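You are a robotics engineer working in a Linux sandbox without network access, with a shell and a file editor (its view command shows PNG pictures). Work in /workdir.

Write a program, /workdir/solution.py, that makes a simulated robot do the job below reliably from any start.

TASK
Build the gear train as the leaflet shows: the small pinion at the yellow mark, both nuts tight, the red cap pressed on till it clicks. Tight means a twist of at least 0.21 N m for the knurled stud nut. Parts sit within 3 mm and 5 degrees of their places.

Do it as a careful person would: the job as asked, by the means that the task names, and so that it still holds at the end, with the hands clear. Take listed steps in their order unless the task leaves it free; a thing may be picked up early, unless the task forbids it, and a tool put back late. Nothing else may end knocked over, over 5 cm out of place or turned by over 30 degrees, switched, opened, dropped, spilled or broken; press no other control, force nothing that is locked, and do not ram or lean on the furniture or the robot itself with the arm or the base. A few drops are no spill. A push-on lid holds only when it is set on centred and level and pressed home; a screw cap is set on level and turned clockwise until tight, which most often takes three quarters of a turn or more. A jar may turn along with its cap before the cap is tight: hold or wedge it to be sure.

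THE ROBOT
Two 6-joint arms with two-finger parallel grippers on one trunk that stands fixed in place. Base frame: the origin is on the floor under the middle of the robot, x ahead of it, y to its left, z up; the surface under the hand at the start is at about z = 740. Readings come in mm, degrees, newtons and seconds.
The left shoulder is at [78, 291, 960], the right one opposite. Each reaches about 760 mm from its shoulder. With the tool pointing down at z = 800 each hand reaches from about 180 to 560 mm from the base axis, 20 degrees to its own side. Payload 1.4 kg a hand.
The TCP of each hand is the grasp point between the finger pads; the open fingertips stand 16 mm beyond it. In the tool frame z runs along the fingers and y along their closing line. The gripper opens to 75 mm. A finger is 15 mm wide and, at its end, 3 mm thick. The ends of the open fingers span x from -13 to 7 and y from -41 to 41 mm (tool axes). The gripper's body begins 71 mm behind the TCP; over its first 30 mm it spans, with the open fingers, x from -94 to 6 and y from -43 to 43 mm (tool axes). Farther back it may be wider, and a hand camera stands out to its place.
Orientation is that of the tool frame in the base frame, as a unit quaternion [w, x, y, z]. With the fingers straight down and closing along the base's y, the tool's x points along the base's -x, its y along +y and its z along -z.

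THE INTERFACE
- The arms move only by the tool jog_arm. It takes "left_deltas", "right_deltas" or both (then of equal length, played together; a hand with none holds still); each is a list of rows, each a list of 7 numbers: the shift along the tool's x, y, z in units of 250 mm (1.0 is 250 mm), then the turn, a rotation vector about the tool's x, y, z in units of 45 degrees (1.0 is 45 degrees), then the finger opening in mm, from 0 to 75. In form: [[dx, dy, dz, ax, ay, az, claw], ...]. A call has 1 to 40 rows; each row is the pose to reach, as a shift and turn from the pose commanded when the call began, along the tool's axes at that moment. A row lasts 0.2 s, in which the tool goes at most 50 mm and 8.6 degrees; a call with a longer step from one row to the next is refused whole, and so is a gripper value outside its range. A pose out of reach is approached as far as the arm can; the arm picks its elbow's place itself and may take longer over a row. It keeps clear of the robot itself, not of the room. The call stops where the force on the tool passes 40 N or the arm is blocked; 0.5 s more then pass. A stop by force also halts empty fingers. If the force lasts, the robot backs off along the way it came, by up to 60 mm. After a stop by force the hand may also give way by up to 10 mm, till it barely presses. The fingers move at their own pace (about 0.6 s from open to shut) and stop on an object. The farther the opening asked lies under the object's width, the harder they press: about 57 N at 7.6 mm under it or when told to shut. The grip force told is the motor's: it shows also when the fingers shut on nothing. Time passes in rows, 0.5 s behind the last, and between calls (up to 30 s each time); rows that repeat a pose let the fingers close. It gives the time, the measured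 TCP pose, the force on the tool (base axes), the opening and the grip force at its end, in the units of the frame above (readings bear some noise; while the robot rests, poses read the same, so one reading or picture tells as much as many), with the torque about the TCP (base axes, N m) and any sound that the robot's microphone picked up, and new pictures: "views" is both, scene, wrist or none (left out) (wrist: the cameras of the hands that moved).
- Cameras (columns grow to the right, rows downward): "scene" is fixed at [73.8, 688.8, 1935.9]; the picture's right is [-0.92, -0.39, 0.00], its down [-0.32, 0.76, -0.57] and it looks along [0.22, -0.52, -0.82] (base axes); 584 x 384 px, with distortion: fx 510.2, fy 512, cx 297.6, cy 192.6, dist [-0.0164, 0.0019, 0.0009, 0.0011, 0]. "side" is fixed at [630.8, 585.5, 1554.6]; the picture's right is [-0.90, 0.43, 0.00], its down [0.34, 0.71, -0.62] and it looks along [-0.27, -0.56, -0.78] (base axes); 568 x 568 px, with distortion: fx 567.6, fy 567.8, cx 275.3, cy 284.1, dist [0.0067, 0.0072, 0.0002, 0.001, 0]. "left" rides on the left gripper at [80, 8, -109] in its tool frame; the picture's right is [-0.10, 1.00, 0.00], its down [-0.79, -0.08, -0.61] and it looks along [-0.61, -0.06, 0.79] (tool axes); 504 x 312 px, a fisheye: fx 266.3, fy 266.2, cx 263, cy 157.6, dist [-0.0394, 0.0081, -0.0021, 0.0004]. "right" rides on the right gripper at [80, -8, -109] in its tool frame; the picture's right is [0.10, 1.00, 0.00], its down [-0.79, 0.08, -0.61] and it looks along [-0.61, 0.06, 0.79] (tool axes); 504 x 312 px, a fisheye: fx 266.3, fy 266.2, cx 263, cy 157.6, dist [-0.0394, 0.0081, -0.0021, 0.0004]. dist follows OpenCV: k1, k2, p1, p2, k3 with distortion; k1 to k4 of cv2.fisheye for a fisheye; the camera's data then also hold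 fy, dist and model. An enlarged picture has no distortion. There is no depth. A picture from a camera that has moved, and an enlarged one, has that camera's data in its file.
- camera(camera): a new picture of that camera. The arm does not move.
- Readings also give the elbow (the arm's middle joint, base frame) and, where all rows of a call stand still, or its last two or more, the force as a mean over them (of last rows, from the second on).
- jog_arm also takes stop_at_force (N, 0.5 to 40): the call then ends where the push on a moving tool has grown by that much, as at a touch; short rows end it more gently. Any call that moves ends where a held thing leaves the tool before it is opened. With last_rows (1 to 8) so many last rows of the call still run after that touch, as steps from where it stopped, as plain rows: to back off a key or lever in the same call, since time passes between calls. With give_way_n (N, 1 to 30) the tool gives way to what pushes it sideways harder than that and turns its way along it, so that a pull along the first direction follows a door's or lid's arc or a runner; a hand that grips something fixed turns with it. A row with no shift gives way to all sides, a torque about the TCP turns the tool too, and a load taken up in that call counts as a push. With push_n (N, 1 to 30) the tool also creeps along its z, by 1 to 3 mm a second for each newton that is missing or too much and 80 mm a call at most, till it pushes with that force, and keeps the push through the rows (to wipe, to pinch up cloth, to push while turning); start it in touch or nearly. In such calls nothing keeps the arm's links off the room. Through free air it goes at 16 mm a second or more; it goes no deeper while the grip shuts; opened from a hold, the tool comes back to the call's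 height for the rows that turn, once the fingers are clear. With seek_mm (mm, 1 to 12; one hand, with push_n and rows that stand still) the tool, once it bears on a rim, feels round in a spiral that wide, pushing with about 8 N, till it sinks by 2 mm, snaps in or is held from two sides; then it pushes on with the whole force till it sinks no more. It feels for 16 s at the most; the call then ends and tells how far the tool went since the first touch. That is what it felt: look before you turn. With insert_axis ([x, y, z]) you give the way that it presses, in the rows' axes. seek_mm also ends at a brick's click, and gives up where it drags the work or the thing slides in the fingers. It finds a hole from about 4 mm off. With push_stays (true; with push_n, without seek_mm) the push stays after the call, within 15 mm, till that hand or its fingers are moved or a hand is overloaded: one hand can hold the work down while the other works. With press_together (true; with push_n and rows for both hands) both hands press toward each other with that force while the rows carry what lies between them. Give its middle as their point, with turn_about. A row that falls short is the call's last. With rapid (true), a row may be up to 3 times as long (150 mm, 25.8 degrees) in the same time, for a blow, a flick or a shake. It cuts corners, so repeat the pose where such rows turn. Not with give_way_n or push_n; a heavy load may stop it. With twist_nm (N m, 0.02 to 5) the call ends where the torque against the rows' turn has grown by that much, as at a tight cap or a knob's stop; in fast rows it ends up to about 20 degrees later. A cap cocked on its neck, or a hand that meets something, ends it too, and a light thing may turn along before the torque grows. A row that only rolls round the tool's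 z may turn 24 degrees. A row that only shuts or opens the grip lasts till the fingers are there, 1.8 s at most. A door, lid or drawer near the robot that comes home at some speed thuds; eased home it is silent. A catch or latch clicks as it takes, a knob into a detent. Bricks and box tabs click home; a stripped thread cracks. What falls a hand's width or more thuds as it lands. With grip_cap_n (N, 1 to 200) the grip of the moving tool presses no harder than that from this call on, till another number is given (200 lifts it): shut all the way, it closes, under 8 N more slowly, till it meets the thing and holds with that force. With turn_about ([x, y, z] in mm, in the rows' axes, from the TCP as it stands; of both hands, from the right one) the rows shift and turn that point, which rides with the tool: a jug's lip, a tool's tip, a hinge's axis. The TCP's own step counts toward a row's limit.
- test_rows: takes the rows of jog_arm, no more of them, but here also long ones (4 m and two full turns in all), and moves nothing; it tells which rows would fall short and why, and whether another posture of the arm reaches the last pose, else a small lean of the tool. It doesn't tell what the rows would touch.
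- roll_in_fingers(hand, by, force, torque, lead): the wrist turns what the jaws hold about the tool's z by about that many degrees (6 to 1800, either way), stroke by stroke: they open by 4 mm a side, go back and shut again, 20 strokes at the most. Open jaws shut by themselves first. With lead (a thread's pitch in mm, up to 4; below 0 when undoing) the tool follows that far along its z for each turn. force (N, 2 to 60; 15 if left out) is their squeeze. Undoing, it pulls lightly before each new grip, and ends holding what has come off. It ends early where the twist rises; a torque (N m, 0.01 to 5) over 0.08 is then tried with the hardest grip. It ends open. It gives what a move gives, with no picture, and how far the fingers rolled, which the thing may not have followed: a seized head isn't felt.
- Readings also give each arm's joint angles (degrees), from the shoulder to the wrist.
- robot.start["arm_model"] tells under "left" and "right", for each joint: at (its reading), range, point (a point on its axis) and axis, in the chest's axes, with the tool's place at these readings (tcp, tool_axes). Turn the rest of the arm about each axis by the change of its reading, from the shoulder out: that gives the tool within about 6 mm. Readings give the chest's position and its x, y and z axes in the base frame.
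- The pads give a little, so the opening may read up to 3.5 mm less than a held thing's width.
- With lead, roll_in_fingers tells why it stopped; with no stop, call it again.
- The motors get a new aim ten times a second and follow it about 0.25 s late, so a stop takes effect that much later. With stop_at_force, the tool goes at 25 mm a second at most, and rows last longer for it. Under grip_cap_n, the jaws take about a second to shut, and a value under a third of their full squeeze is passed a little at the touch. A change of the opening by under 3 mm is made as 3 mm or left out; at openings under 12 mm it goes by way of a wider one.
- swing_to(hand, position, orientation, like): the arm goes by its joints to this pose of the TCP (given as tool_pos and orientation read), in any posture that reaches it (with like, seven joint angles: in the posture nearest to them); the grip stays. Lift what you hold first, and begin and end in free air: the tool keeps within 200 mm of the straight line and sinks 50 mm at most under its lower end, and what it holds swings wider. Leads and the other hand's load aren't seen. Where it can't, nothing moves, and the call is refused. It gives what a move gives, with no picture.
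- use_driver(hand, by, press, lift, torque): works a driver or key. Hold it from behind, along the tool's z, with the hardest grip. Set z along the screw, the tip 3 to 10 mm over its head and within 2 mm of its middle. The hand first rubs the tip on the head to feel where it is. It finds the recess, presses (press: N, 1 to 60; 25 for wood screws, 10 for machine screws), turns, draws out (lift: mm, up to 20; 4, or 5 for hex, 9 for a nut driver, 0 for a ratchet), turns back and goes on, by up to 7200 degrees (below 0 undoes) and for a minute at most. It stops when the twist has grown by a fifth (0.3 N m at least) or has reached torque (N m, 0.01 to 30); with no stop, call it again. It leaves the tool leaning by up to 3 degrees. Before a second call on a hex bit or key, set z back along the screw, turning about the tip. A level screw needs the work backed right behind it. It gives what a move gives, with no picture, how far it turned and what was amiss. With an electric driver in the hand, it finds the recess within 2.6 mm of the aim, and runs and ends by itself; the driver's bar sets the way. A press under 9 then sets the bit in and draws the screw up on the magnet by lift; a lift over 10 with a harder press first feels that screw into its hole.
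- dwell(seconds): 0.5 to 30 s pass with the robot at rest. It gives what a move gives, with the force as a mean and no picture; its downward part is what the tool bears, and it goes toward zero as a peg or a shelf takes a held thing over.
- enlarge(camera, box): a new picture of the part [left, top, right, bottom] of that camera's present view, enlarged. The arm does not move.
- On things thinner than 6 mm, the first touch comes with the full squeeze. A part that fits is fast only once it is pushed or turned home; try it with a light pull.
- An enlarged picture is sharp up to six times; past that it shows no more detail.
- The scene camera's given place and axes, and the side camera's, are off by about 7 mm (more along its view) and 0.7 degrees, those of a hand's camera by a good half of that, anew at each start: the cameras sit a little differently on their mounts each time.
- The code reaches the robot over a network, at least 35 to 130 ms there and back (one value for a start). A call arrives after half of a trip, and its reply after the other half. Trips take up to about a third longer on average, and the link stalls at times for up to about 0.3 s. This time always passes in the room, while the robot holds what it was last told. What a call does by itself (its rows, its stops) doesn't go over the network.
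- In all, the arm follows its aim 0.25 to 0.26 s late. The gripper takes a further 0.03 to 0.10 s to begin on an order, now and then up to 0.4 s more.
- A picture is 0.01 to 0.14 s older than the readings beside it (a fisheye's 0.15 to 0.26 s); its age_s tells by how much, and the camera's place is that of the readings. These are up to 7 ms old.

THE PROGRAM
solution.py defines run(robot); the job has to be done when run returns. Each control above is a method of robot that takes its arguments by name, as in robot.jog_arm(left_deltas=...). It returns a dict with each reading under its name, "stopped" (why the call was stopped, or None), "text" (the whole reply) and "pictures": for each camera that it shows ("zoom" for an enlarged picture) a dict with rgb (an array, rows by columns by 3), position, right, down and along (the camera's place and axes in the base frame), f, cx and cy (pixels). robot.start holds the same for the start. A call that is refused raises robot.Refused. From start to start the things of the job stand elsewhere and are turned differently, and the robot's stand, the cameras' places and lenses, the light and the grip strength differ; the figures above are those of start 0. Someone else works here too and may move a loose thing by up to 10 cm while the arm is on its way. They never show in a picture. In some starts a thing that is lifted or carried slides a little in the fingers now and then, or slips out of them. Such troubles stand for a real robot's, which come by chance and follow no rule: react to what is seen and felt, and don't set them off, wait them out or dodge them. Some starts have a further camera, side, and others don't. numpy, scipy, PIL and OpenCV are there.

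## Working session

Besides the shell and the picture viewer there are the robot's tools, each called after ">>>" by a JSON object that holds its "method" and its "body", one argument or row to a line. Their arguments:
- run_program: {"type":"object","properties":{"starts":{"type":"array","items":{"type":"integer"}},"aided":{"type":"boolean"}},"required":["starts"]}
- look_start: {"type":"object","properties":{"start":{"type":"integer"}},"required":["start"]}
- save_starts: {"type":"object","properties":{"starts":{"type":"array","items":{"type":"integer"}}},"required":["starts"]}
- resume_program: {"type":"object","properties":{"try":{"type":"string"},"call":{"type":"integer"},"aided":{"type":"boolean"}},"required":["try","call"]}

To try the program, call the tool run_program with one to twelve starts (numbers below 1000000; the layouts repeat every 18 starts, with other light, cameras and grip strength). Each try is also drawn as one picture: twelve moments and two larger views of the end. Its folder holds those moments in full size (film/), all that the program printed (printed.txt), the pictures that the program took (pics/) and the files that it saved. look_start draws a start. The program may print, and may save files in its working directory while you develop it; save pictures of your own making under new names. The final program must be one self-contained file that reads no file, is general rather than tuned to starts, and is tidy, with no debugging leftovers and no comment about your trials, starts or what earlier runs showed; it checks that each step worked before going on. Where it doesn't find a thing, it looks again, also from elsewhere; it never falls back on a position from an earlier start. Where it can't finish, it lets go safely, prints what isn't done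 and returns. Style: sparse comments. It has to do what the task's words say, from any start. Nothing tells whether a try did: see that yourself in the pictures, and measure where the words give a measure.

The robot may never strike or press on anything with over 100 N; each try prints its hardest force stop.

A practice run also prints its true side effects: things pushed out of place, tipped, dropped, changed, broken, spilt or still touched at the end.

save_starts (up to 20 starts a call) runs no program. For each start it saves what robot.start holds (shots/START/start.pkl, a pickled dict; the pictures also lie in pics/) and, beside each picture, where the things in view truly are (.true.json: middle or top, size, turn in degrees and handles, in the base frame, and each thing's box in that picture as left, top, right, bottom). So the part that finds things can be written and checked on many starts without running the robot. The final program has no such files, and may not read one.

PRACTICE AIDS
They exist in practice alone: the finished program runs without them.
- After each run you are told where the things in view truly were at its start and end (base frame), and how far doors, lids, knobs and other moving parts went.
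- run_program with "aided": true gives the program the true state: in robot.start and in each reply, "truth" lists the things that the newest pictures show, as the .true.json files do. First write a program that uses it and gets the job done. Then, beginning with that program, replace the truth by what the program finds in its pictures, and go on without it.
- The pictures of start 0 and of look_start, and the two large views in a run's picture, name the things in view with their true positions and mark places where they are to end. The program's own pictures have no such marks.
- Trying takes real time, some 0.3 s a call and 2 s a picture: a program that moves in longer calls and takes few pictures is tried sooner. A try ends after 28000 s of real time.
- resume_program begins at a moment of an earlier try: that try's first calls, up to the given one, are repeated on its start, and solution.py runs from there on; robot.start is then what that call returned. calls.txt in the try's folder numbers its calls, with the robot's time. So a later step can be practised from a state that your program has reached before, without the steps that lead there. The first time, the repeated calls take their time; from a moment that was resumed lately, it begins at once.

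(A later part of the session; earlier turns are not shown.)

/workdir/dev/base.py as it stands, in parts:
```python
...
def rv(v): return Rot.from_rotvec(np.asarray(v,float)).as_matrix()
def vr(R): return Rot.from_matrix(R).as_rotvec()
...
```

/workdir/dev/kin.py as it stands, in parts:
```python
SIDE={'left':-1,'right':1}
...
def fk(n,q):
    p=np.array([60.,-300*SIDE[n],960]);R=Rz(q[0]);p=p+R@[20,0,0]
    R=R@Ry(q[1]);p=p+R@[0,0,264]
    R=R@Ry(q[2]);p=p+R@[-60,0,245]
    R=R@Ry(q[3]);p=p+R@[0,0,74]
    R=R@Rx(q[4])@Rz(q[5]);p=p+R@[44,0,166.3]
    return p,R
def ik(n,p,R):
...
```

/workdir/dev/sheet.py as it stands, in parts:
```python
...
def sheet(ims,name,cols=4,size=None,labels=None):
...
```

>>> {"method": "run_program", "body": {
  "starts": [17,4],
  "aided": true
}}

```text
start 17: the program ran to its end; ended at 109 s after 250 calls; force stops 0; side effects: none; picture: runs/007_start17/film.png
truly, at the start (base frame, mm): bronze gear bush middle [310.0, 22.0, 761.0], turned 69.0 degrees; bronze gear bush middle [527.0, -17.0, 761.0], turned 179.0 degrees; bronze gear bush middle [576.0, 86.0, 761.0], turned 155.0 degrees; small pinion middle [350.0, 179.0, 746.0], turned -146.0 degrees; short spacer middle [539.0, 289.0, 746.0], turned -29.0 degrees; long spacer middle [568.0, 171.0, 752.0], turned 44.0 degrees; double gear middle [360.0, -180.0, 758.0], turned 95.0 degrees; brass gear middle [307.0, -304.0, 752.0], turned 106.0 degrees; orange tie bar middle [485.0, -372.0, 745.0], turned -121.0 degrees; knurled stud nut middle [553.0, 33.0, 749.0], turned -164.0 degrees; knurled stud nut middle [516.0, 189.0, 749.0], turned 21.0 degrees; red dust cap middle [512.0, -232.0, 748.0], turned 34.0 degrees; green gear quadrant middle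 [405.0, 0.0, 784.0], turned -90.0 degrees; leaflet middle [727.0, -114.0, 873.0], turned -92.0 degrees
truly, at the end (base frame, mm): bronze gear bush middle [310.0, 22.0, 761.0], turned 69.0 degrees; bronze gear bush middle [527.0, -17.0, 761.0], turned 179.0 degrees; bronze gear bush middle [576.0, 86.0, 761.0], turned 155.0 degrees; small pinion middle [350.0, 179.0, 746.0], turned -146.0 degrees; short spacer middle [539.0, 289.0, 746.0], turned -29.0 degrees; long spacer middle [568.0, 171.0, 752.0], turned 44.0 degrees; double gear middle [360.0, -180.0, 758.0], turned 95.0 degrees; brass gear middle [307.0, -304.0, 752.0], turned 106.0 degrees; orange tie bar middle [485.0, -372.0, 745.0], turned -121.0 degrees; knurled stud nut middle [553.0, 33.0, 749.0], turned -164.0 degrees; knurled stud nut middle [516.0, 189.0, 749.0], turned 21.0 degrees; red dust cap middle [512.0, -232.0, 748.0], turned 34.0 degrees; green gear quadrant middle [405.0, 0.0, 784.0], turned -90.0 degrees

start 4: the program ran to its end; ended at 119 s after 250 calls; force stops 0; side effects: none; picture: runs/007_start4/film.png
truly, at the start (base frame, mm): bronze gear bush middle [594.0, 261.0, 761.0], turned 93.0 degrees; bronze gear bush middle [312.0, -21.0, 761.0], turned -85.0 degrees; bronze gear bush middle [302.0, 179.0, 761.0], turned -141.0 degrees; small pinion middle [528.0, 64.0, 746.0], turned 143.0 degrees; short spacer middle [256.0, 232.0, 746.0], turned 6.0 degrees; long spacer middle [507.0, 276.0, 752.0], turned -58.0 degrees; double gear middle [335.0, -245.0, 758.0], turned -66.0 degrees; brass gear middle [414.0, -373.0, 752.0], turned -173.0 degrees; orange tie bar middle [556.0, -382.0, 745.0], turned -153.0 degrees; knurled stud nut middle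 [596.0, 17.0, 749.0], turned -129.0 degrees; knurled stud nut middle [511.0, 128.0, 749.0], turned 104.0 degrees; red dust cap middle [566.0, -171.0, 748.0], turned -19.0 degrees; green gear quadrant middle [405.0, -50.0, 784.0], turned -90.0 degrees
truly, at the end (base frame, mm): bronze gear bush middle [594.0, 261.0, 761.0], turned 93.0 degrees; bronze gear bush middle [312.0, -21.0, 761.0], turned -85.0 degrees; bronze gear bush middle [302.0, 179.0, 761.0], turned -141.0 degrees; small pinion middle [528.0, 64.0, 746.0], turned 143.0 degrees; short spacer middle [256.0, 232.0, 746.0], turned 6.0 degrees; long spacer middle [507.0, 276.0, 752.0], turned -58.0 degrees; double gear middle [335.0, -245.0, 758.0], turned -66.0 degrees; brass gear middle [414.0, -373.0, 752.0], turned -173.0 degrees; orange tie bar middle [556.0, -382.0, 745.0], turned -153.0 degrees; knurled stud nut middle [596.0, 17.0, 749.0], turned -129.0 degrees; knurled stud nut middle [511.0, 128.0, 749.0], turned 104.0 degrees; red dust cap middle [566.0, -171.0, 748.0], turned -19.0 degrees; green gear quadrant middle [405.0, -50.0, 784.0], turned -90.0 degrees
```

```bash
cd /workdir; ls runs
```

```text
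002_start17
003_start17
004_start17
005_start17
006_start17
007_start17
007_start4
```

```bash
cd /workdir; python3 - <<'E'
import sys; sys.path.insert(0,'dev')
from base import *;from sheet import sheet
L=pickle.load(open('runs/007_start17/log.pkl','rb'))
Z=[e for e in L if e['kind']=='zoom']
L=pickle.load(open('runs/007_start4/log.pkl','rb'))
Z2=[e for e in L if e['kind']=='zoom']
sel=[Z[i] for i in (1,2,3,40)]+[Z2[i] for i in (1,2,40,41)]
sheet([e['pic']['rgb'] for e in sel],'pics/a.png',4,None,[f"{e['arm']} {e['pic']['f']}" for i,e in enumerate(sel)])
E
```

```text
(no output)
```

View /workdir/pics/a.png

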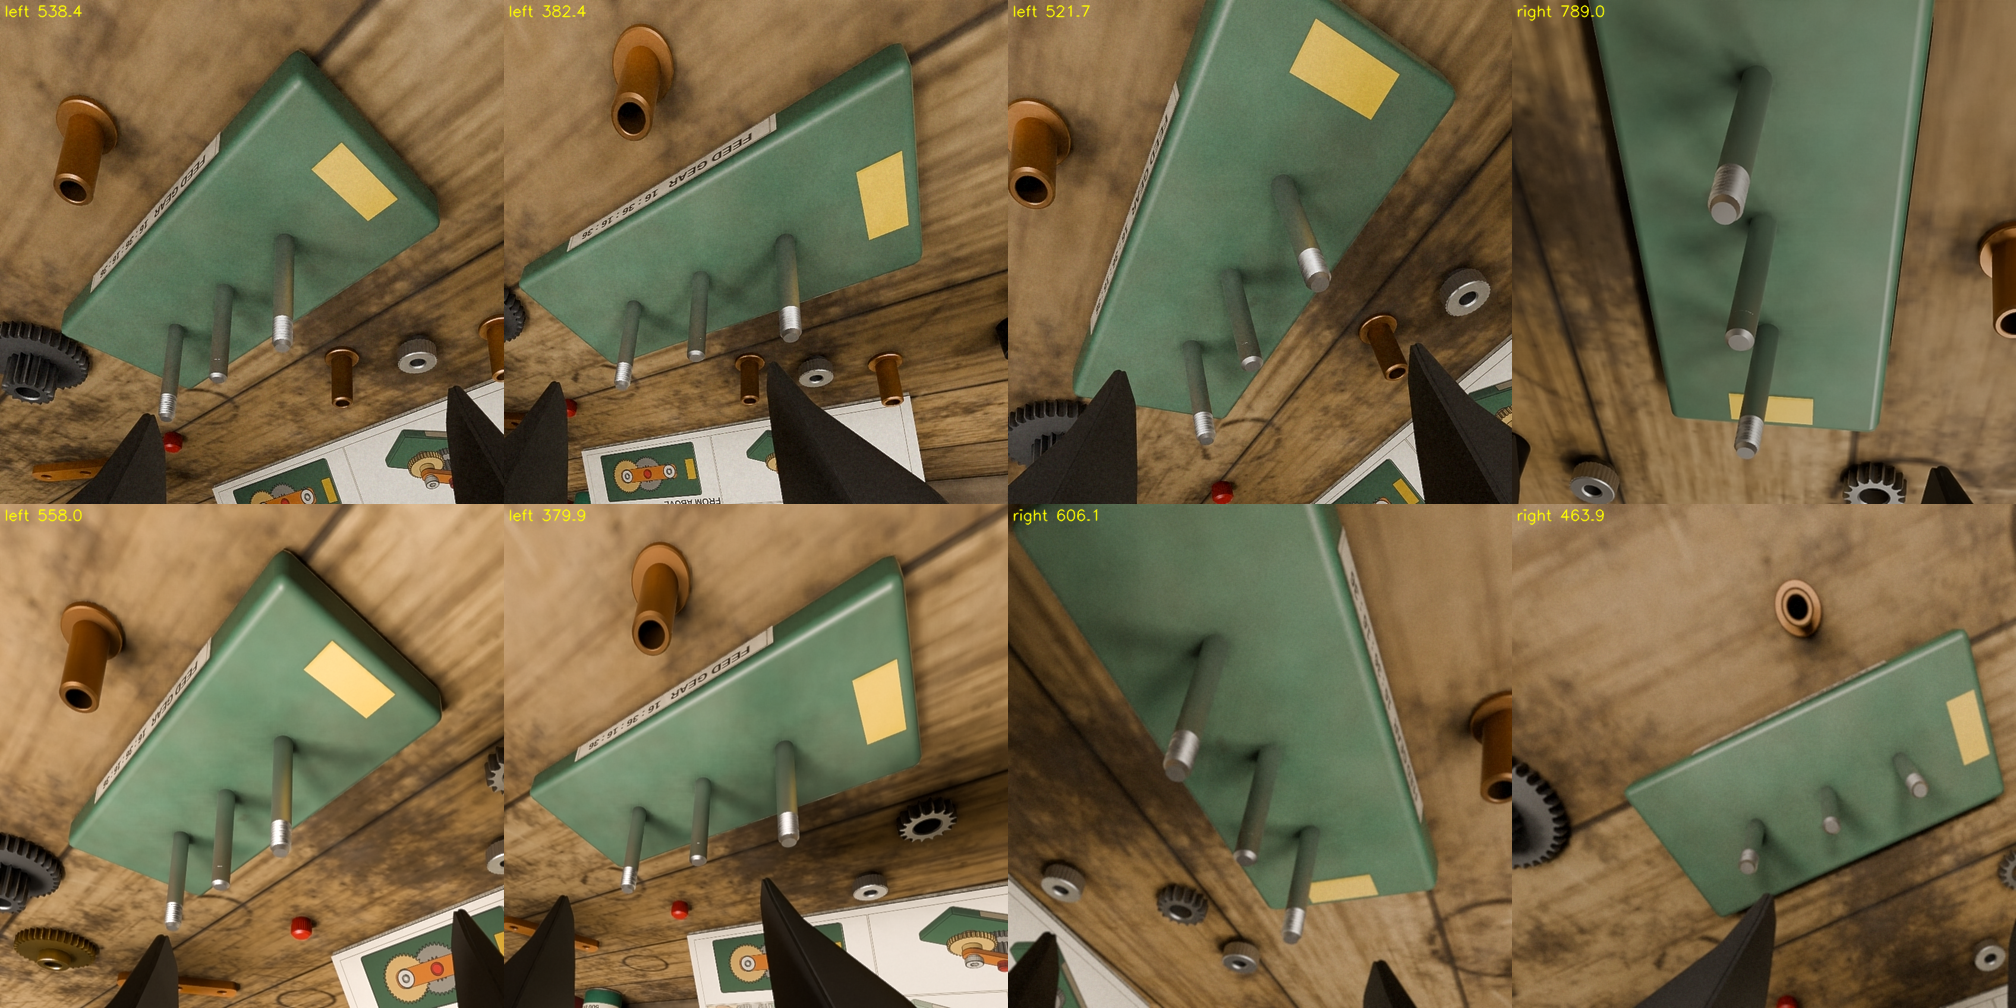

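```bash
cd /workdir; cat > dev/fit0.py <<'E'
import sys; sys.path.insert(0,'dev')
from base import *;from sheet import sheet
exec(open('dev/kin.py').read())
def unit(v): return v/np.linalg.norm(v,axis=-1,keepdims=True)
def camR(pic):
    M=np.c_[pic['right'],pic['down'],pic['along']];U,_,V=np.linalg.svd(M);return U@V
def pj(pic,X):
    if pic.get('model')=='fisheye':
        r=np.hypot(X[:,0],X[:,1])+1e-9;t=np.arctan2(r,X[:,2]);k=pic['dist'];s=t*(1+k[0]*t**2+k[1]*t**4+k[2]*t**6+k[3]*t**8)/r
    else: s=1/np.maximum(X[:,2],1)
    return np.c_[pic['f']*X[:,0]*s+pic['cx'],pic.get('fy',pic['f'])*X[:,1]*s+pic['cy']]
G0=dict(H=18,r=4,rb=4,W=52,L=115,my0=88,my1=108,mx0=-20,mx1=20,sy0=52,sy1=0,sy2=-52,sx=0,sr=5,h0=88,h1=82,ch=1.2)
def plate_edges(eye,g,side=None):
    # returns points, outward dirs, tangents, kind
    P=[];T=[];N=[];K=[]
    def add(p,t,n,k):
        P.append(p);T.append(np.broadcast_to(t,p.shape));N.append(np.broadcast_to(n,p.shape));K.append(np.full(len(p),k))
    e0=eye if side is None else side
    for ax,half,other,n in ((0,g['W'],105,40),(1,g['L'],42,18)):
        for s in (-1,1):
            o=np.zeros(3);o[ax]=s;t=np.zeros(3);t[1-ax]=1
            near=e0@o>(52,115)[ax]
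            r=g['rb'] if near else g['r']
            c=o*(half-r)+[0,0,r if near else g['H']-r]
            m=unit(np.cross(t,c-eye));m*=np.sign(m@o)
            add(c+m*r+np.linspace(-other,other,n)[:,None]*t,t,m,1 if near else 0)
    u=np.linspace(.12,.88,8)[:,None]
    cs=np.array([[g['mx0'],g['my0'],g['H']],[g['mx1'],g['my0'],g['H']],[g['mx1'],g['my1'],g['H']],[g['mx0'],g['my1'],g['H']]])
    for i in range(4):
        t=unit(cs[(i+1)%4]-cs[i]);add(cs[i]+u*(cs[(i+1)%4]-cs[i]),t,np.cross([0,0,1],t),2)
    for i in range(3):
        c=np.array([g['sx'],g['sy%d'%i],0]);h=g['h1'] if i==1 else g['h0']
        v=(eye-c)*[1,1,0];d=np.linalg.norm(v);v/=d;w=np.cross([0,0,1],v);a=min(g['sr']/d,.9)
        for s in (-1,1):
            m=v*a+s*w*np.sqrt(1-a*a)
            add(c+m*g['sr']+np.linspace(30,(86,80,86)[i]-3,10)[:,None]*[0,0,1],np.array([0,0,1.]),m,3)
        an=np.linspace(0,2*np.pi,14,endpoint=False);m=np.c_[np.cos(an),np.sin(an),0*an]
        add(c+m*(g['sr']-g['ch'])+[0,0,h],np.cross([0,0,1],m),m,4)
    return np.vstack(P),np.vstack(T),np.vstack(N),np.concatenate(K)
def measure(pic,Rc,pc,g,rng,kinds):
    P,T,N,K=plate_edges(pc,g)
    f=lambda X:pj(pic,(X-pc)@Rc)
    u=f(P);t=unit(f(P+T*.1)-u);n=np.c_[-t[:,1],t[:,0]];n*=np.sign(((f(P+N*.1)-u)*n).sum(1))[:,None]
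    sig=max(.7,rng/10)
    im=cv2.GaussianBlur(pic['rgb'].astype(np.float32),(0,0),sig)
    st=max(.5,rng/16);s=np.arange(-rng-st,rng+st*1.5,st)
    acc=0
    for o in (-1.5,0,1.5):
        xy=(u[:,None]+s[None,:,None]*n[:,None]+o*t[:,None]).astype(np.float32)
        acc=acc+cv2.remap(im,xy[...,0],xy[...,1],cv2.INTER_LINEAR,borderMode=cv2.BORDER_REPLICATE)/3
    d=(acc[:,2:]-acc[:,:-2])/(2*st)*sig
    gr=d[...,0]-d[...,1]
    resp=np.where((K>=3)[:,None],np.linalg.norm(d,axis=2)*1.0,gr)
    s=s[1:-1]
    i=np.argmax((resp*np.exp(-.5*(s/rng)**2))[:,1:-1],1)+1;ar=np.arange(len(i))
    a,b,c=resp[ar,i-1],resp[ar,i],resp[ar,i+1]
    off=s[i]+st*np.clip((a-c)/(2*(a-2*b+c)-1e-6),-1,1)
    H,W=im.shape[:2]
    dark=(acc[ar,np.minimum(i+1+int(3*sig/st),len(s))].max(1)<55)&(K!=1)
    good=(b>np.where(K>=3,4,6))&(b>=a)&(b>=c)&(u>3).all(1)&(u<[W-4,H-4]).all(1)&np.isin(K,kinds)&~dark
    return u+off[:,None]*n,n,good,K
WK=np.array([1,.4,1.5,.6,.6])
def solve(pic,Rc,pc,g,sched=((70,[0,1,2]),(50,[0,1,2]),(30,[0,1,2]),(20,[0,1,2]),(10,[0,1,2]),(6,[0,1,2]),(4,[0,1,2,3,4]),(2.5,[0,1,2,3,4]),(2.5,[0,1,2,3,4]))):
    R0,p0=Rc,pc;x=np.zeros(6)
    for rng,kinds in sched:
        m,n,good,K=measure(pic,Rc,pc,g,rng,kinds)
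        P=plate_edges(pc,g)[0]
        res=lambda x:((pj(pic,(P-p0-x[3:])@(rv(x[:3])@R0))-m)*n).sum(1)
        for it in range(5):
            r=res(x);J=np.array([(res(x+e*1e-4)-r)/1e-4 for e in np.eye(6)]).T
            sc=max(.4,rng/5)*(3 if it<2 else 1);w=good*WK[K]**2/(1+(r/sc)**2)**2/sc**2
            Pi=np.diag(1/np.array([.08]*3+[15]*3)**2)*4
            x=x-np.linalg.solve(J.T@(J*w[:,None])+Pi,J.T@(w*r)+Pi@x)
        Rc,pc=rv(x[:3])@R0,p0+x[3:]
    return Rc,pc,(m,n,good,K,res(x))
def draw(pic,Rc,pc,g,obs=None,k=1):
    im=cv2.resize(pic['rgb'],None,fx=k,fy=k,interpolation=cv2.INTER_CUBIC);P=plate_edges(pc,g)[0];u=(pj(pic,(P-pc)@Rc)+.5)*k-.5
    for i,p in enumerate(u):
        if np.abs(p).max()<3000: cv2.circle(im,tuple(int(v*16) for v in p),16,(255,0,0) if obs is None or not obs[2][i] else ((0,255,255) if abs(obs[4][i])<1 else (255,0,255)),-1,cv2.LINE_AA,4)
    return im
def load(run):
    L=pickle.load(open(f'runs/{run}/log.pkl','rb'));C=L[0]['C']*[1,1,0]+[0,0,740]
    return [e for e in L if e['kind']=='zoom' and e['tag']!='home'],C,L
if __name__=='__main__':
    Z,C,L=load('007_start17');ims=[]
    for e in Z[:3]+Z[39:42]:
        pic=e['pic'];R0,p0=camR(pic),pic['position']-C
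        Rc,pc,obs=solve(pic,R0,p0,G0)
        print(pc-p0,np.degrees(vr(Rc@R0.T)),obs[2].sum(),np.median(np.abs(obs[4][obs[2]])))
        ims.append(draw(pic,Rc,pc,G0,obs))
    sheet(ims,'pics/a.png',3)
E
python3 dev/fit0.py
```

```text
[11.2   2.23 -5.13] [ 2.72 -0.54 -2.41] 120 0.2289280019919409
[11.78  5.77 -7.13] [ 3.81 -0.9  -3.13] 95 0.1476074786842733
[ 11.97   0.48 -10.36] [ 1.87 -0.56 -2.84] 104 0.24514945232532728
[-3.32  2.09 -3.25] [-0.07  0.06  0.55] 96 0.2188001642763867
[ 1.51  1.82 -6.75] [-0.58 -0.34  1.06] 100 0.17950015358244464
[ 0.66  0.21 -6.88] [0.88 0.44 0.11] 32 0.028368634784107293
```

View /workdir/pics/a.png

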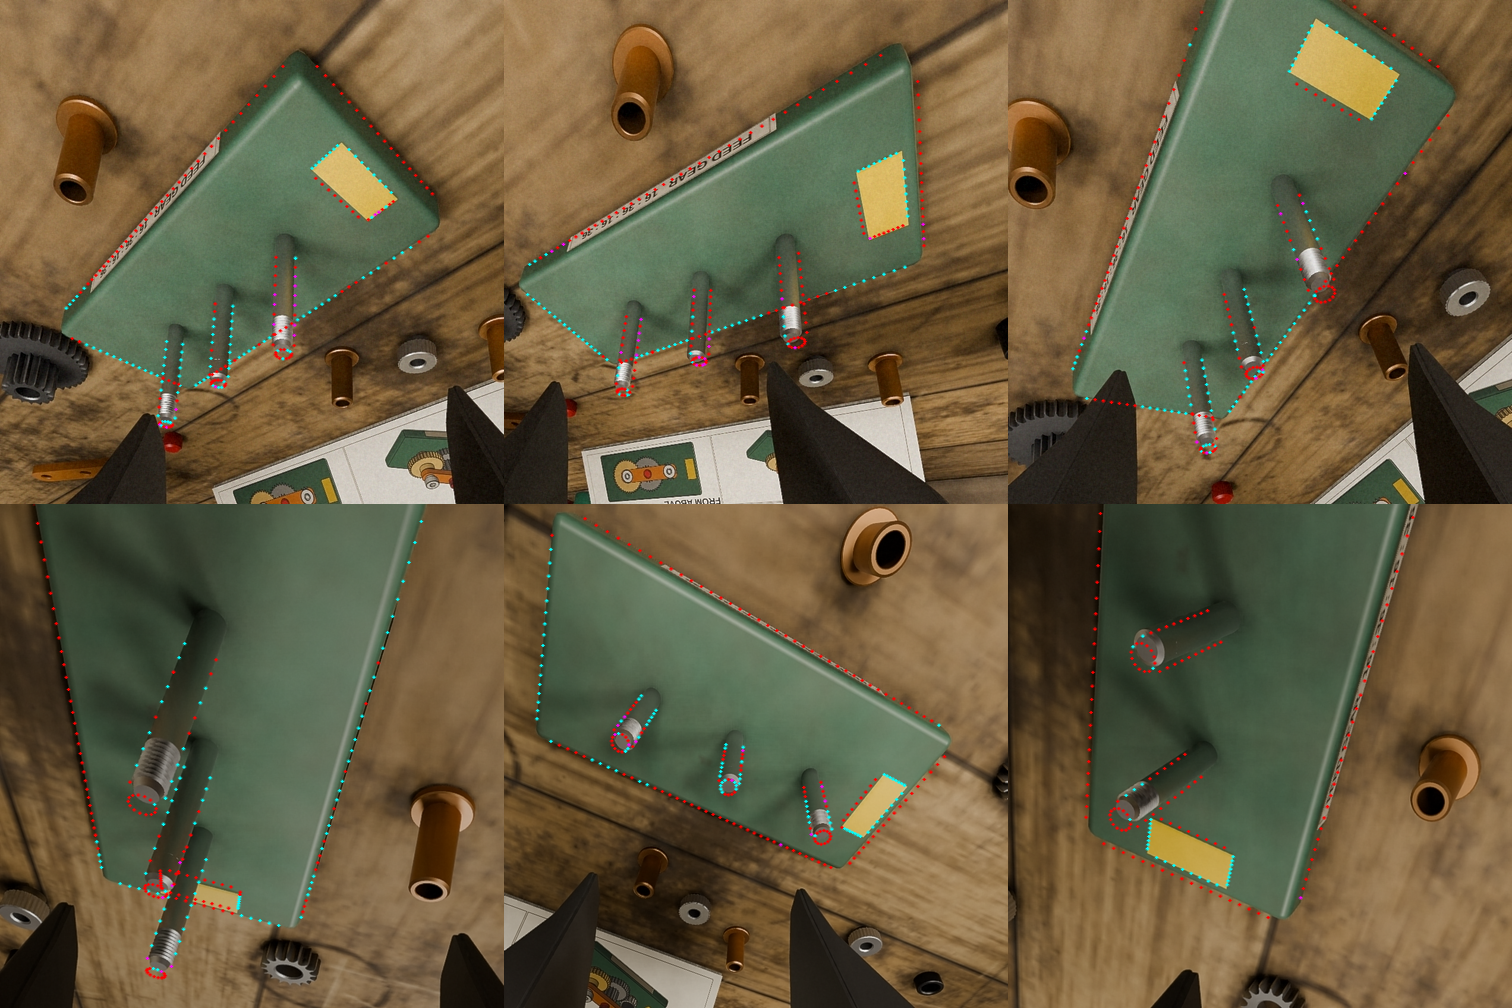

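```bash
cd /workdir; cat > dev/ba0.py <<'E'
from fit0 import *
import json
g=dict(G0);g.update(H=20,my0=90,my1=108,h0=86,h1=80)
V=[]
for run in ['007_start17','007_start4']:
    Z,C,L=load(run)
    for e in Z:
        pic=e['pic'];R0,p0=camR(pic),pic['position']-C
        Rc,pc,obs=solve(pic,R0,p0,g,sched=((70,[0,1,2]),(50,[0,1,2]),(30,[0,1,2]),(20,[0,1,2]),(12,[0,1,2])))
        V.append(dict(e=e,run=run,R=Rc,p=pc,C=C))
free=[k for k in g if k not in ('L',)]
for rng in [12,10,8,6,5,4,3,3,2.5,2.5]:
    S=np.eye(len(free))*.3;b=np.zeros(len(free));keep=[]
    for v in V:
        pic=v['e']['pic'];m,n,good,K=measure(pic,v['R'],v['p'],g,rng,[0,1,2,3,4])
        def res(x,gg): return ((pj(pic,(plate_edges(v['p'],gg)[0]-v['p']-x[3:])@(rv(x[:3])@v['R']))-m)*n).sum(1)
        r=res(np.zeros(6),g);J=np.array([(res(e*1e-4,g)-r)/1e-4 for e in np.eye(6)]).T
        Jg=np.array([(res(np.zeros(6),{**g,k:g[k]+1e-3})-r)/1e-3 for k in free]).T
        sc=max(.5,rng/3);w=good*WK[K]**2/(1+(r/sc)**2)**2/sc**2
        Hi=np.linalg.inv(J.T@(J*w[:,None])+np.diag(1/np.array([.02]*3+[4]*3)**2));B=J.T@(Jg*w[:,None]);a=J.T@(w*r)
        S+=Jg.T@(Jg*w[:,None])-B.T@Hi@B;b+=Jg.T@(w*r)-B.T@Hi@a
        keep.append((Hi,B,a));v['obs']=(m,n,good,K,r);v['cov']=Hi
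    dg=-np.linalg.solve(S,b)
    for k,d in zip(free,dg): g[k]+=d
    for v,(Hi,B,a) in zip(V,keep):
        x=-Hi@(a+B@dg);v['R']=rv(x[:3])@v['R'];v['p']=v['p']+x[3:]
    print(rng,{k:round(float(x),2) for k,x in g.items()},[round(float(np.median(np.concatenate([np.abs(v['obs'][4][v['obs'][2]&(v['obs'][3]==k)]) for v in V]))),2) for k in range(5)])
pickle.dump((g,V),open('dev/ba0.pkl','wb'))
sheet([draw(v['e']['pic'],v['R'],v['p'],g,v['obs']) for v in V[:3]+V[39:42]],'pics/a.png',3)
E
python3 dev/ba0.py
```

```text
12 {'H': 19.14, 'r': 4.46, 'rb': 3.72, 'W': 51.93, 'L': 115.0, 'my0': 90.98, 'my1': 109.35, 'mx0': -20.18, 'mx1': 20.51, 'sy0': 52.11, 'sy1': -0.19, 'sy2': -52.35, 'sx': 0.07, 'sr': 4.77, 'h0': 84.46, 'h1': 78.34, 'ch': 0.86} [0.24, 4.0, 0.42, 1.75, 2.91]
10 {'H': 18.9, 'r': 4.34, 'rb': 3.2, 'W': 51.81, 'L': 115.0, 'my0': 91.17, 'my1': 109.58, 'mx0': -20.16, 'mx1': 20.56, 'sy0': 52.05, 'sy1': -0.34, 'sy2': -52.53, 'sx': 0.15, 'sr': 4.76, 'h0': 83.93, 'h1': 77.88, 'ch': 0.74} [0.14, 2.73, 0.12, 0.84, 1.84]
8 {'H': 18.87, 'r': 4.47, 'rb': 2.86, 'W': 51.78, 'L': 115.0, 'my0': 91.18, 'my1': 109.59, 'mx0': -20.14, 'mx1': 20.54, 'sy0': 52.03, 'sy1': -0.38, 'sy2': -52.56, 'sx': 0.2, 'sr': 4.81, 'h0': 83.71, 'h1': 77.83, 'ch': 0.66} [0.13, 2.13, 0.11, 0.58, 1.45]
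6 {'H': 18.81, 'r': 4.64, 'rb': 2.48, 'W': 51.8, 'L': 115.0, 'my0': 91.16, 'my1': 109.56, 'mx0': -20.1, 'mx1': 20.54, 'sy0': 52.03, 'sy1': -0.32, 'sy2': -52.49, 'sx': 0.24, 'sr': 4.85, 'h0': 83.58, 'h1': 77.82, 'ch': 0.58} [0.12, 1.59, 0.1, 0.44, 1.12]
5 {'H': 18.76, 'r': 4.7, 'rb': 1.8, 'W': 51.83, 'L': 115.0, 'my0': 91.16, 'my1': 109.55, 'mx0': -20.06, 'mx1': 20.56, 'sy0': 52.05, 'sy1': -0.26, 'sy2': -52.42, 'sx': 0.26, 'sr': 4.88, 'h0': 83.49, 'h1': 77.83, 'ch': 0.51} [0.11, 0.94, 0.09, 0.34, 0.89]
4 {'H': 18.75, 'r': 4.72, 'rb': 1.34, 'W': 51.84, 'L': 115.0, 'my0': 91.16, 'my1': 109.55, 'mx0': -20.02, 'mx1': 20.58, 'sy0': 52.08, 'sy1': -0.2, 'sy2': -52.35, 'sx': 0.28, 'sr': 4.9, 'h0': 83.47, 'h1': 77.86, 'ch': 0.47} [0.11, 0.42, 0.09, 0.29, 0.62]
3 {'H': 18.76, 'r': 4.7, 'rb': 1.19, 'W': 51.84, 'L': 115.0, 'my0': 91.18, 'my1': 109.56, 'mx0': -19.99, 'mx1': 20.6, 'sy0': 52.11, 'sy1': -0.15, 'sy2': -52.31, 'sx': 0.3, 'sr': 4.92, 'h0': 83.45, 'h1': 77.87, 'ch': 0.46} [0.1, 0.16, 0.08, 0.21, 0.48]
3 {'H': 18.75, 'r': 4.71, 'rb': 1.17, 'W': 51.84, 'L': 115.0, 'my0': 91.19, 'my1': 109.57, 'mx0': -19.99, 'mx1': 20.6, 'sy0': 52.12, 'sy1': -0.12, 'sy2': -52.28, 'sx': 0.3, 'sr': 4.93, 'h0': 83.45, 'h1': 77.88, 'ch': 0.45} [0.1, 0.14, 0.08, 0.2, 0.46]
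2.5 {'H': 18.74, 'r': 4.68, 'rb': 1.14, 'W': 51.83, 'L': 115.0, 'my0': 91.2, 'my1': 109.57, 'mx0': -19.97, 'mx1': 20.6, 'sy0': 52.14, 'sy1': -0.1, 'sy2': -52.27, 'sx': 0.3, 'sr': 4.93, 'h0': 83.42, 'h1': 77.87, 'ch': 0.44} [0.09, 0.12, 0.08, 0.18, 0.41]
2.5 {'H': 18.73, 'r': 4.7, 'rb': 1.11, 'W': 51.84, 'L': 115.0, 'my0': 91.21, 'my1': 109.57, 'mx0': -19.98, 'mx1': 20.6, 'sy0': 52.15, 'sy1': -0.09, 'sy2': -52.25, 'sx': 0.3, 'sr': 4.94, 'h0': 83.4, 'h1': 77.85, 'ch': 0.44} [0.09, 0.12, 0.08, 0.17, 0.41]
```

View /workdir/pics/a.png

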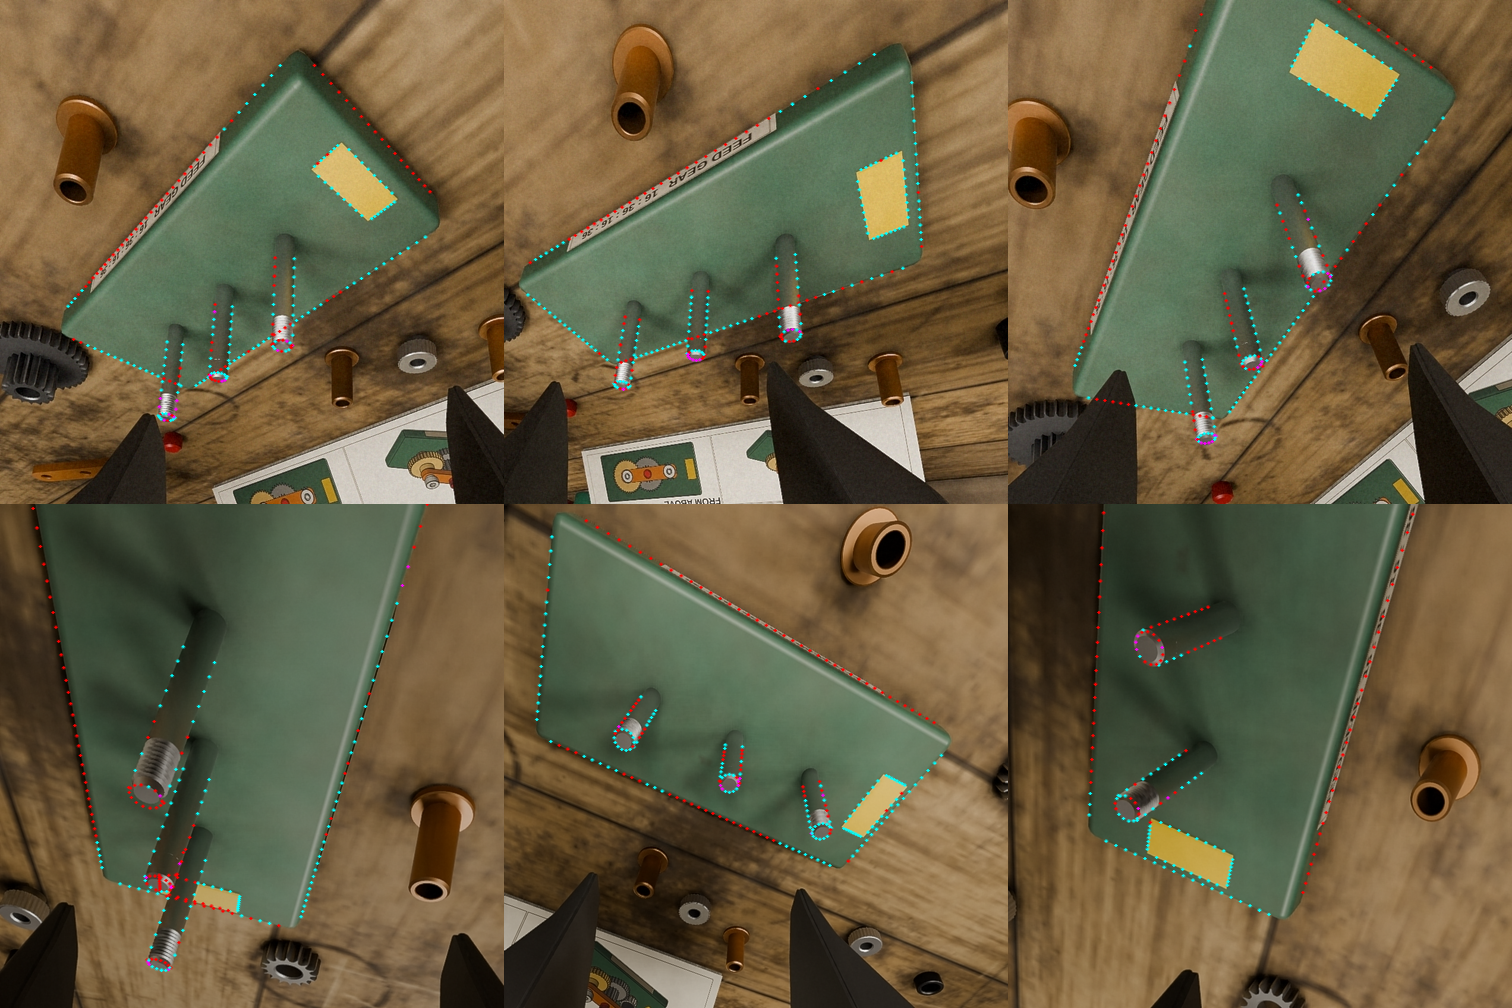

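```bash
cd /workdir; cat > dev/cal0.py <<'E'
from fit0 import *
from scipy.optimize import least_squares
g,V=pickle.load(open('dev/ba0.pkl','rb'))
CAM={'left':np.array([80,8,-109.]),'right':np.array([80,-8,-109.])}
def chain(n,q):
    p=np.array([60.,-300*SIDE[n],960]);R=np.eye(3);O=[];Ax=[]
    for j,(ax,d) in enumerate(((2,[20,0,0]),(1,[0,0,264]),(1,[-60,0,245]),(1,[0,0,74]),(0,[0,0,0]),(2,[44,0,166.3]))):
        O.append(p);Ax.append(R[:,ax]);R=R@(Rx,Ry,Rz)[ax](q[j]);p=p+R@d
    return np.array(O),np.array(Ax),p,R
def grav(n,q):
    O,Ax,p,R=chain(n,q)
    ms=[(1.5,(O[1]+O[2])/2,1),(1.0,(O[2]+O[3])/2,2),(.45,O[4],3),(.4,O[5]+R[:,2]*30,4),(.7,p+R@[-35,0,-90],5)]
    return np.array([sum(np.cross(c-O[j],[0,0,-9.81*m])@Ax[j] for m,c,l in ms if l>=j) for j in range(6)])/1000
for run in ['007_start17','007_start4']:
  for n in ['left','right']:
    W=[v for v in V if v['run']==run and v['e']['arm']==n]
    for v in W:
        e=v['e'];Rt=camR(e['pic']);
        v['q']=ik(n,e['p'],e['R']);v['g']=grav(n,v['q'])
    he=Rot.from_matrix([v['e']['R'].T@camR(v['e']['pic']) for v in W]).mean().as_matrix();hp=np.mean([v['e']['R'].T@(v['e']['pic']['position']-v['e']['p']) for v in W],0)
    for v in W:
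        Rt=camR(v['e']['pic'])@he.T;v['q']=ik(n,v['e']['pic']['position']-Rt@hp,Rt)
    def pred(x,v,mode):
        q=v['q']+x[:6]*.01
        if mode>=1: q=q+x[15:21]*v['g']*.001
        if mode>=2: q=q+x[21:27]*np.sin(v['q'])*.01+x[27:33]*np.cos(v['q'])*.01
        p,R=fk(n,q)
        return R@rv(x[6:9]*.01)@he,p+R@(hp+x[9:12])-v['C']-[x[12],x[13],x[14]+4]
    def err(x,v,mode):
        R,p=pred(x,v,mode);return np.r_[vr(v['R']@R.T),v['p']-p]
    for mode in (0,1,2):
        def res(x):
            o=[]
            for v in W[:24]:
                d=err(x,v,mode);Lc=np.linalg.cholesky(np.linalg.inv(v['cov']+np.diag(np.array([.001]*3+[.3]*3)**2)));o.append(Lc.T@d)
            return np.r_[np.concatenate(o),x/np.r_[[5]*6,[.5]*3,[3]*3,[.5]*3,[30]*6,[2]*12]]
        x=least_squares(res,np.zeros(33),loss='soft_l1',f_scale=2).x
        D=np.array([err(x,v,mode) for v in W]);D[:,:3]*=57.3
        print(run,n,mode,'off',x[:6]*.573,'he',x[6:9]*.573,x[9:12],'pl',x[12:15],'c',x[15:21]*.0573 if mode else '', x[21:]*.573 if mode>1 else '')
        print('    med',np.median(np.abs(D[:24]),0),'rms',D[:24].std(0))
        if mode==1:
            J=[]
            for v in W[24:]:
                R,p=v['R'],v['p']+v['C']+[x[12],x[13],x[14]+4];Rt=R@he.T@rv(x[6:9]*.01).T
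                J.append(np.degrees(ik(n,p-Rt@(hp+x[9:12]),Rt)-v['q']))
            J=np.array(J);print('    lash',[round(float(J[2*j,j]-J[2*j+1,j]),2) for j in range(6)],'sd',J.std(0))
E
python3 dev/cal0.py
```

```text
007_start17 left 0 off [ 0.32  0.86 -0.06  1.21 -0.09  4.46] he [-0.41 -0.31  0.06] [-8.42 -1.89  0.33] pl [-3.79 -0.03  0.69] c  
    med [0.25 0.16 0.51 1.07 1.36 1.03] rms [0.34 0.27 0.72 1.74 1.98 1.92]
007_start17 left 1 off [ 0.25  0.76  1.11  1.63 -0.02  4.4 ] he [-0.51 -0.6   0.07] [-7.69 -2.04  3.  ] pl [-4.96  0.04  0.13] c [ 0.   -0.01 -0.24  0.32  1.99  7.35] 
    med [0.19 0.13 0.47 0.96 1.24 0.94] rms [0.31 0.23 0.7  1.66 2.01 1.84]
    lash [0.37, 0.42, -0.07, 0.04, 0.17, 0.11] sd [0.1  0.1  0.04 0.04 0.05 0.04]
007_start17 left 2 off [-0.49  1.09  0.24  1.57 -1.    3.46] he [-0.34 -0.35  0.04] [-7.36 -0.72 -0.33] pl [-0.83 -0.19  0.06] c [ 0.   -0.03 -0.21  0.58  0.46  1.53] [-1.38  0.11  0.11 -0.28 -0.5  -0.97  0.05  0.82 -0.04 -0.85  0.98  1.33]
    med [0.22 0.19 0.27 0.86 1.06 1.08] rms [0.31 0.24 0.58 1.78 1.98 1.89]
007_start17 right 0 off [-0.45  0.6   0.11 -0.54 -0.2  -1.35] he [ 0.19 -0.39 -0.07] [-3.09  3.93 -4.04] pl [ 4.28 -0.14 -0.01] c  
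    med [0.38 0.28 0.79 1.14 1.46 0.62] rms [0.43 0.4  0.91 1.71 2.22 1.63]
007_start17 right 1 off [-0.57 -0.01  2.49  0.32 -0.44 -1.48] he [ 0.43 -0.56 -0.09] [-2.12  4.82  2.35] pl [ 3.86 -0.27 -0.07] c [ 0.    0.04 -0.65  1.83  2.55  0.36] 
    med [0.26 0.21 0.69 1.09 1.25 0.96] rms [0.37 0.4  0.87 1.61 2.09 1.55]
    lash [0.33, 0.16, 0.19, 0.07, 0.18, 0.09] sd [0.09 0.05 0.1  0.08 0.05 0.04]
007_start17 right 2 off [-0.38 -0.92  1.51 -0.58 -0.11  0.66] he [ 0.29 -0.55 -0.05] [-1.08  3.03  1.67] pl [ 1.96 -0.22  0.1 ] c [ 0.    0.12 -0.54  1.3  -0.32 -0.91] [ 0.13 -1.09  0.68 -0.04 -1.61 -1.05  0.03  0.64  1.    1.37 -0.33 -2.36]
    med [0.2  0.19 0.32 0.81 0.86 0.66] rms [0.36 0.27 0.57 1.27 1.98 1.61]
007_start4 left 0 off [-0.08  0.5  -0.15  0.89 -1.44  2.2 ] he [ 0.17 -0.13  0.04] [-0.2  -1.12 -3.92] pl [-1.87  1.58 -0.24] c  
    med [0.12 0.08 0.09 0.36 0.77 0.54] rms [0.14 0.11 0.17 0.56 1.01 0.84]
007_start4 left 1 off [-0.14  0.02 -0.8   0.93 -1.44  2.14] he [ 0.16 -0.14  0.04] [-0.1  -1.14 -3.27] pl [-2.69  1.68 -0.18] c [-0.    0.03  0.14  0.04  0.22 -0.71] 
    med [0.11 0.1  0.1  0.37 0.75 0.57] rms [0.13 0.11 0.17 0.56 0.98 0.84]
    lash [0.21, 0.04, 0.18, 0.1, 0.11, 0.12] sd [0.07 0.05 0.09 0.07 0.04 0.03]
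007_start4 left 2 off [-0.45  0.45 -1.1   0.58 -0.09  1.95] he [ 0.16 -0.09  0.04] [ 0.1  -0.87 -4.58] pl [-1.63  0.8  -0.24] c [-0.   -0.    0.06  0.53  0.85 -2.18] [-0.52  0.52  0.42  0.48  0.23 -0.22 -0.12  0.1  -0.39 -0.64 -1.39  0.22]
    med [0.11 0.07 0.08 0.35 0.69 0.6 ] rms [0.13 0.1  0.16 0.56 0.98 0.81]
007_start4 right 0 off [-0.27  0.16  0.5   2.05  1.12  2.92] he [ 0.13 -0.06 -0.05] [-0.34  5.11 -0.68] pl [-8.16 -1.86 -0.06] c  
    med [0.19 0.14 0.21 0.33 0.87 0.55] rms [0.69 0.2  0.28 0.78 1.21 0.86]
007_start4 right 1 off [-0.41  1.21  1.16  2.47  1.06  2.79] he [ 0.21 -0.07 -0.05] [0.12 5.42 1.2 ] pl [-5.52 -0.93 -0.03] c [-0.   -0.06 -0.36  0.83  0.08 -0.02] 
    med [0.2  0.1  0.22 0.37 0.89 0.79] rms [0.63 0.22 0.28 0.75 1.36 0.97]
    lash [0.32, 0.13, 0.09, -0.0, 0.15, -0.05] sd [0.1  0.05 0.07 0.05 0.05 0.03]
007_start4 right 2 off [-3.37 -0.97 -0.38  1.87  0.5   2.76] he [ 0.13 -0.12 -0.05] [-0.03  4.92  1.38] pl [-2.14 -0.06 -0.13] c [-0.    0.13 -0.23  0.66 -1.22 -1.11] [ 1.21 -0.21 -0.22  1.18 -0.91 -0.24  2.65  1.58 -0.98  0.08  0.58 -0.14]
    med [0.18 0.14 0.16 0.47 0.92 0.72] rms [0.62 0.2  0.25 0.74 1.32 1.03]
```

```bash
cd /workdir; cat > dev/cal1.py <<'E'
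from fit0 import *
from scipy.optimize import least_squares
exec(open('dev/cal0.py').read().split("for run in")[0].split("import least_squares")[1])
for run in ['007_start17','007_start4']:
  L=pickle.load(open(f'runs/{run}/log.pkl','rb'))
  for n in ['left','right']:
    W=[v for v in V if v['run']==run and v['e']['arm']==n]
    he=Rot.from_matrix([v['e']['R'].T@camR(v['e']['pic']) for v in W]).mean().as_matrix();hp=np.mean([v['e']['R'].T@(v['e']['pic']['position']-v['e']['p']) for v in W],0)
    mv=[e for e in L if e['kind']=='move' and e['arm']==n]
    for v in W:
        Rt=camR(v['e']['pic'])@he.T;v['q']=ik(n,v['e']['pic']['position']-Rt@hp,Rt);v['g']=grav(n,v['q'])
        e=[e for e in mv if np.allclose(e['r'][n+'_tool_pos'],v['e']['p'])][-1]
        v['lag']=ik(n,e['cp'],e['cR'])-v['q']
    for i,v in enumerate(W): v['dir']=np.sign(v['q']-W[i-1]['q']) if i else np.zeros(6)
    qm=np.mean([v['q'] for v in W],0)
    feats={'grav':lambda v:v['g']*.1,'lin':lambda v:v['q']-qm,'quad':lambda v:(v['q']-qm)**2,'dir':lambda v:v['dir']*.3,'s2':lambda v:np.sin(2*v['q']),'c2':lambda v:np.cos(2*v['q']),'s3':lambda v:np.sin(3*v['q']),'c3':lambda v:np.cos(3*v['q']),'sg':lambda v:np.tanh(v['g']*20)*.3}
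    def err(x,v,fs):
        q=v['q']+x[:6]*.01
        for i,f in enumerate(fs): q=q+x[15+6*i:21+6*i]*.01*feats[f](v)
        p,R=fk(n,q)
        R,p=R@rv(x[6:9]*.01)@he,p+R@(hp+x[9:12])-v['C']-[x[12],x[13],x[14]+4]
        return np.r_[vr(v['R']@R.T),v['p']-p]
    LC=[np.linalg.cholesky(np.linalg.inv(v['cov']+np.diag(np.array([.001]*3+[.3]*3)**2))) for v in W]
    for fs in (['lin'],['dir'],['lin','dir'],['lin','dir','grav'],['lin','dir','quad'],['lin','dir','sg'],['lin','dir','quad','grav','s3','c3']):
        def res(x): return np.r_[np.concatenate([Lc.T@err(x,v,fs) for v,Lc in zip(W[:24],LC)]),x/np.r_[[5]*6,[.5]*3,[4]*3,[.5]*3,[3]*6*len(fs)]]
        o=least_squares(res,np.zeros(15+6*len(fs)),loss='soft_l1',f_scale=2);x=o.x
        D=np.array([err(x,v,fs) for v in W]);D[:,:3]*=57.3
        print(run,n,fs,'cost %.0f'%o.cost,'med',np.median(np.abs(D[:24]),0))
        if fs==['lin','dir','grav']: print('      off',x[:6]*.573,'he',x[6:9]*.573,x[9:12],'pl',x[12:15],'\n     ',*[x[15+6*i:21+6*i]*.573 for i in range(len(fs))])
E
python3 dev/cal1.py
```

```text
007_start17 left ['lin'] cost 472 med [0.25 0.14 0.35 1.   1.08 1.15]
007_start17 left ['dir'] cost 379 med [0.18 0.12 0.17 0.89 1.16 1.15]
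007_start17 left ['lin', 'dir'] cost 357 med [0.2  0.16 0.21 0.75 0.9  1.05]
007_start17 left ['lin', 'dir', 'grav'] cost 357 med [0.2  0.16 0.21 0.73 0.9  1.06]
      off [ 0.4   1.25 -0.56  1.2  -0.07  4.32] he [-0.4  -0.31  0.04] [-8.   -0.98 -0.11] pl [-1.14 -0.81  0.04] 
      [-0.58 -0.63  0.2   0.36 -0.85 -0.15] [-0.27 -0.56 -0.64 -0.44 -0.11 -2.12] [-0.    0.33 -0.59  0.17 -0.22 -0.03]
007_start17 left ['lin', 'dir', 'quad'] cost 346 med [0.21 0.12 0.14 0.72 0.96 0.85]
007_start17 left ['lin', 'dir', 'sg'] cost 349 med [0.22 0.13 0.19 0.81 0.9  1.03]
007_start17 left ['lin', 'dir', 'quad', 'grav', 's3', 'c3'] cost 305 med [0.24 0.12 0.2  0.67 0.84 0.85]
007_start17 right ['lin'] cost 612 med [0.2  0.21 0.51 1.03 0.95 1.03]
007_start17 right ['dir'] cost 392 med [0.25 0.18 0.24 0.79 0.84 0.64]
007_start17 right ['lin', 'dir'] cost 331 med [0.27 0.14 0.16 0.54 0.84 0.94]
007_start17 right ['lin', 'dir', 'grav'] cost 330 med [0.27 0.13 0.16 0.54 0.85 0.88]
      off [-0.12 -1.06  0.05  0.21 -0.25 -0.75] he [ 0.24 -0.62 -0.04] [-1.33  2.79 -0.12] pl [1.57 0.03 0.29] 
      [ 1.12 -1.19 -0.68 -1.4  -0.9  -0.2 ] [-0.79 -0.42 -0.53 -0.41 -0.85 -3.07] [ 0.    1.31 -0.39  0.08  0.06  0.15]
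007_start17 right ['lin', 'dir', 'quad'] cost 323 med [0.27 0.14 0.15 0.44 0.82 0.79]
007_start17 right ['lin', 'dir', 'sg'] cost 325 med [0.25 0.14 0.13 0.6  0.71 0.89]
007_start17 right ['lin', 'dir', 'quad', 'grav', 's3', 'c3'] cost 307 med [0.28 0.15 0.15 0.49 0.88 0.67]
007_start4 left ['lin'] cost 169 med [0.12 0.05 0.06 0.33 0.69 0.56]
007_start4 left ['dir'] cost 152 med [0.11 0.08 0.07 0.28 0.47 0.52]
007_start4 left ['lin', 'dir'] cost 145 med [0.11 0.07 0.06 0.27 0.47 0.55]
007_start4 left ['lin', 'dir', 'grav'] cost 142 med [0.1  0.07 0.06 0.29 0.5  0.61]
      off [-0.14 -0.04 -1.14  0.68 -1.45  2.17] he [ 0.19 -0.03  0.03] [ 0.38 -1.18 -5.19] pl [-1.6   1.23 -0.22] 
      [-0.1  -0.3   0.33  0.45  0.29 -0.21] [-0.36 -0.1  -0.13 -0.05 -0.22 -0.1 ] [-0.    0.86  1.27  1.29  0.24 -0.23]
007_start4 left ['lin', 'dir', 'quad'] cost 137 med [0.08 0.06 0.05 0.28 0.51 0.56]
007_start4 left ['lin', 'dir', 'sg'] cost 141 med [0.1  0.08 0.07 0.31 0.46 0.53]
007_start4 left ['lin', 'dir', 'quad', 'grav', 's3', 'c3'] cost 121 med [0.07 0.05 0.07 0.22 0.44 0.67]
007_start4 right ['lin'] cost 310 med [0.19 0.14 0.16 0.61 0.96 0.75]
007_start4 right ['dir'] cost 283 med [0.13 0.11 0.09 0.25 0.61 0.65]
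007_start4 right ['lin', 'dir'] cost 253 med [0.15 0.1  0.1  0.29 0.89 0.57]
007_start4 right ['lin', 'dir', 'grav'] cost 253 med [0.15 0.1  0.1  0.29 0.89 0.54]
      off [-0.36  0.38 -1.29  2.69  1.09  2.88] he [ 0.13 -0.18 -0.02] [ 0.05  4.58 -0.16] pl [-3.31  0.    0.02] 
      [-0.2  -0.84  0.89  0.55  0.23  0.05] [-0.48 -0.05 -0.13 -0.12 -0.73 -0.96] [ 0.    1.15 -0.22  1.21 -0.19 -0.09]
007_start4 right ['lin', 'dir', 'quad'] cost 242 med [0.13 0.15 0.1  0.35 0.89 0.62]
007_start4 right ['lin', 'dir', 'sg'] cost 228 med [0.13 0.12 0.08 0.32 0.84 0.68]
007_start4 right ['lin', 'dir', 'quad', 'grav', 's3', 'c3'] cost 224 med [0.14 0.16 0.1  0.42 0.96 0.71]
```

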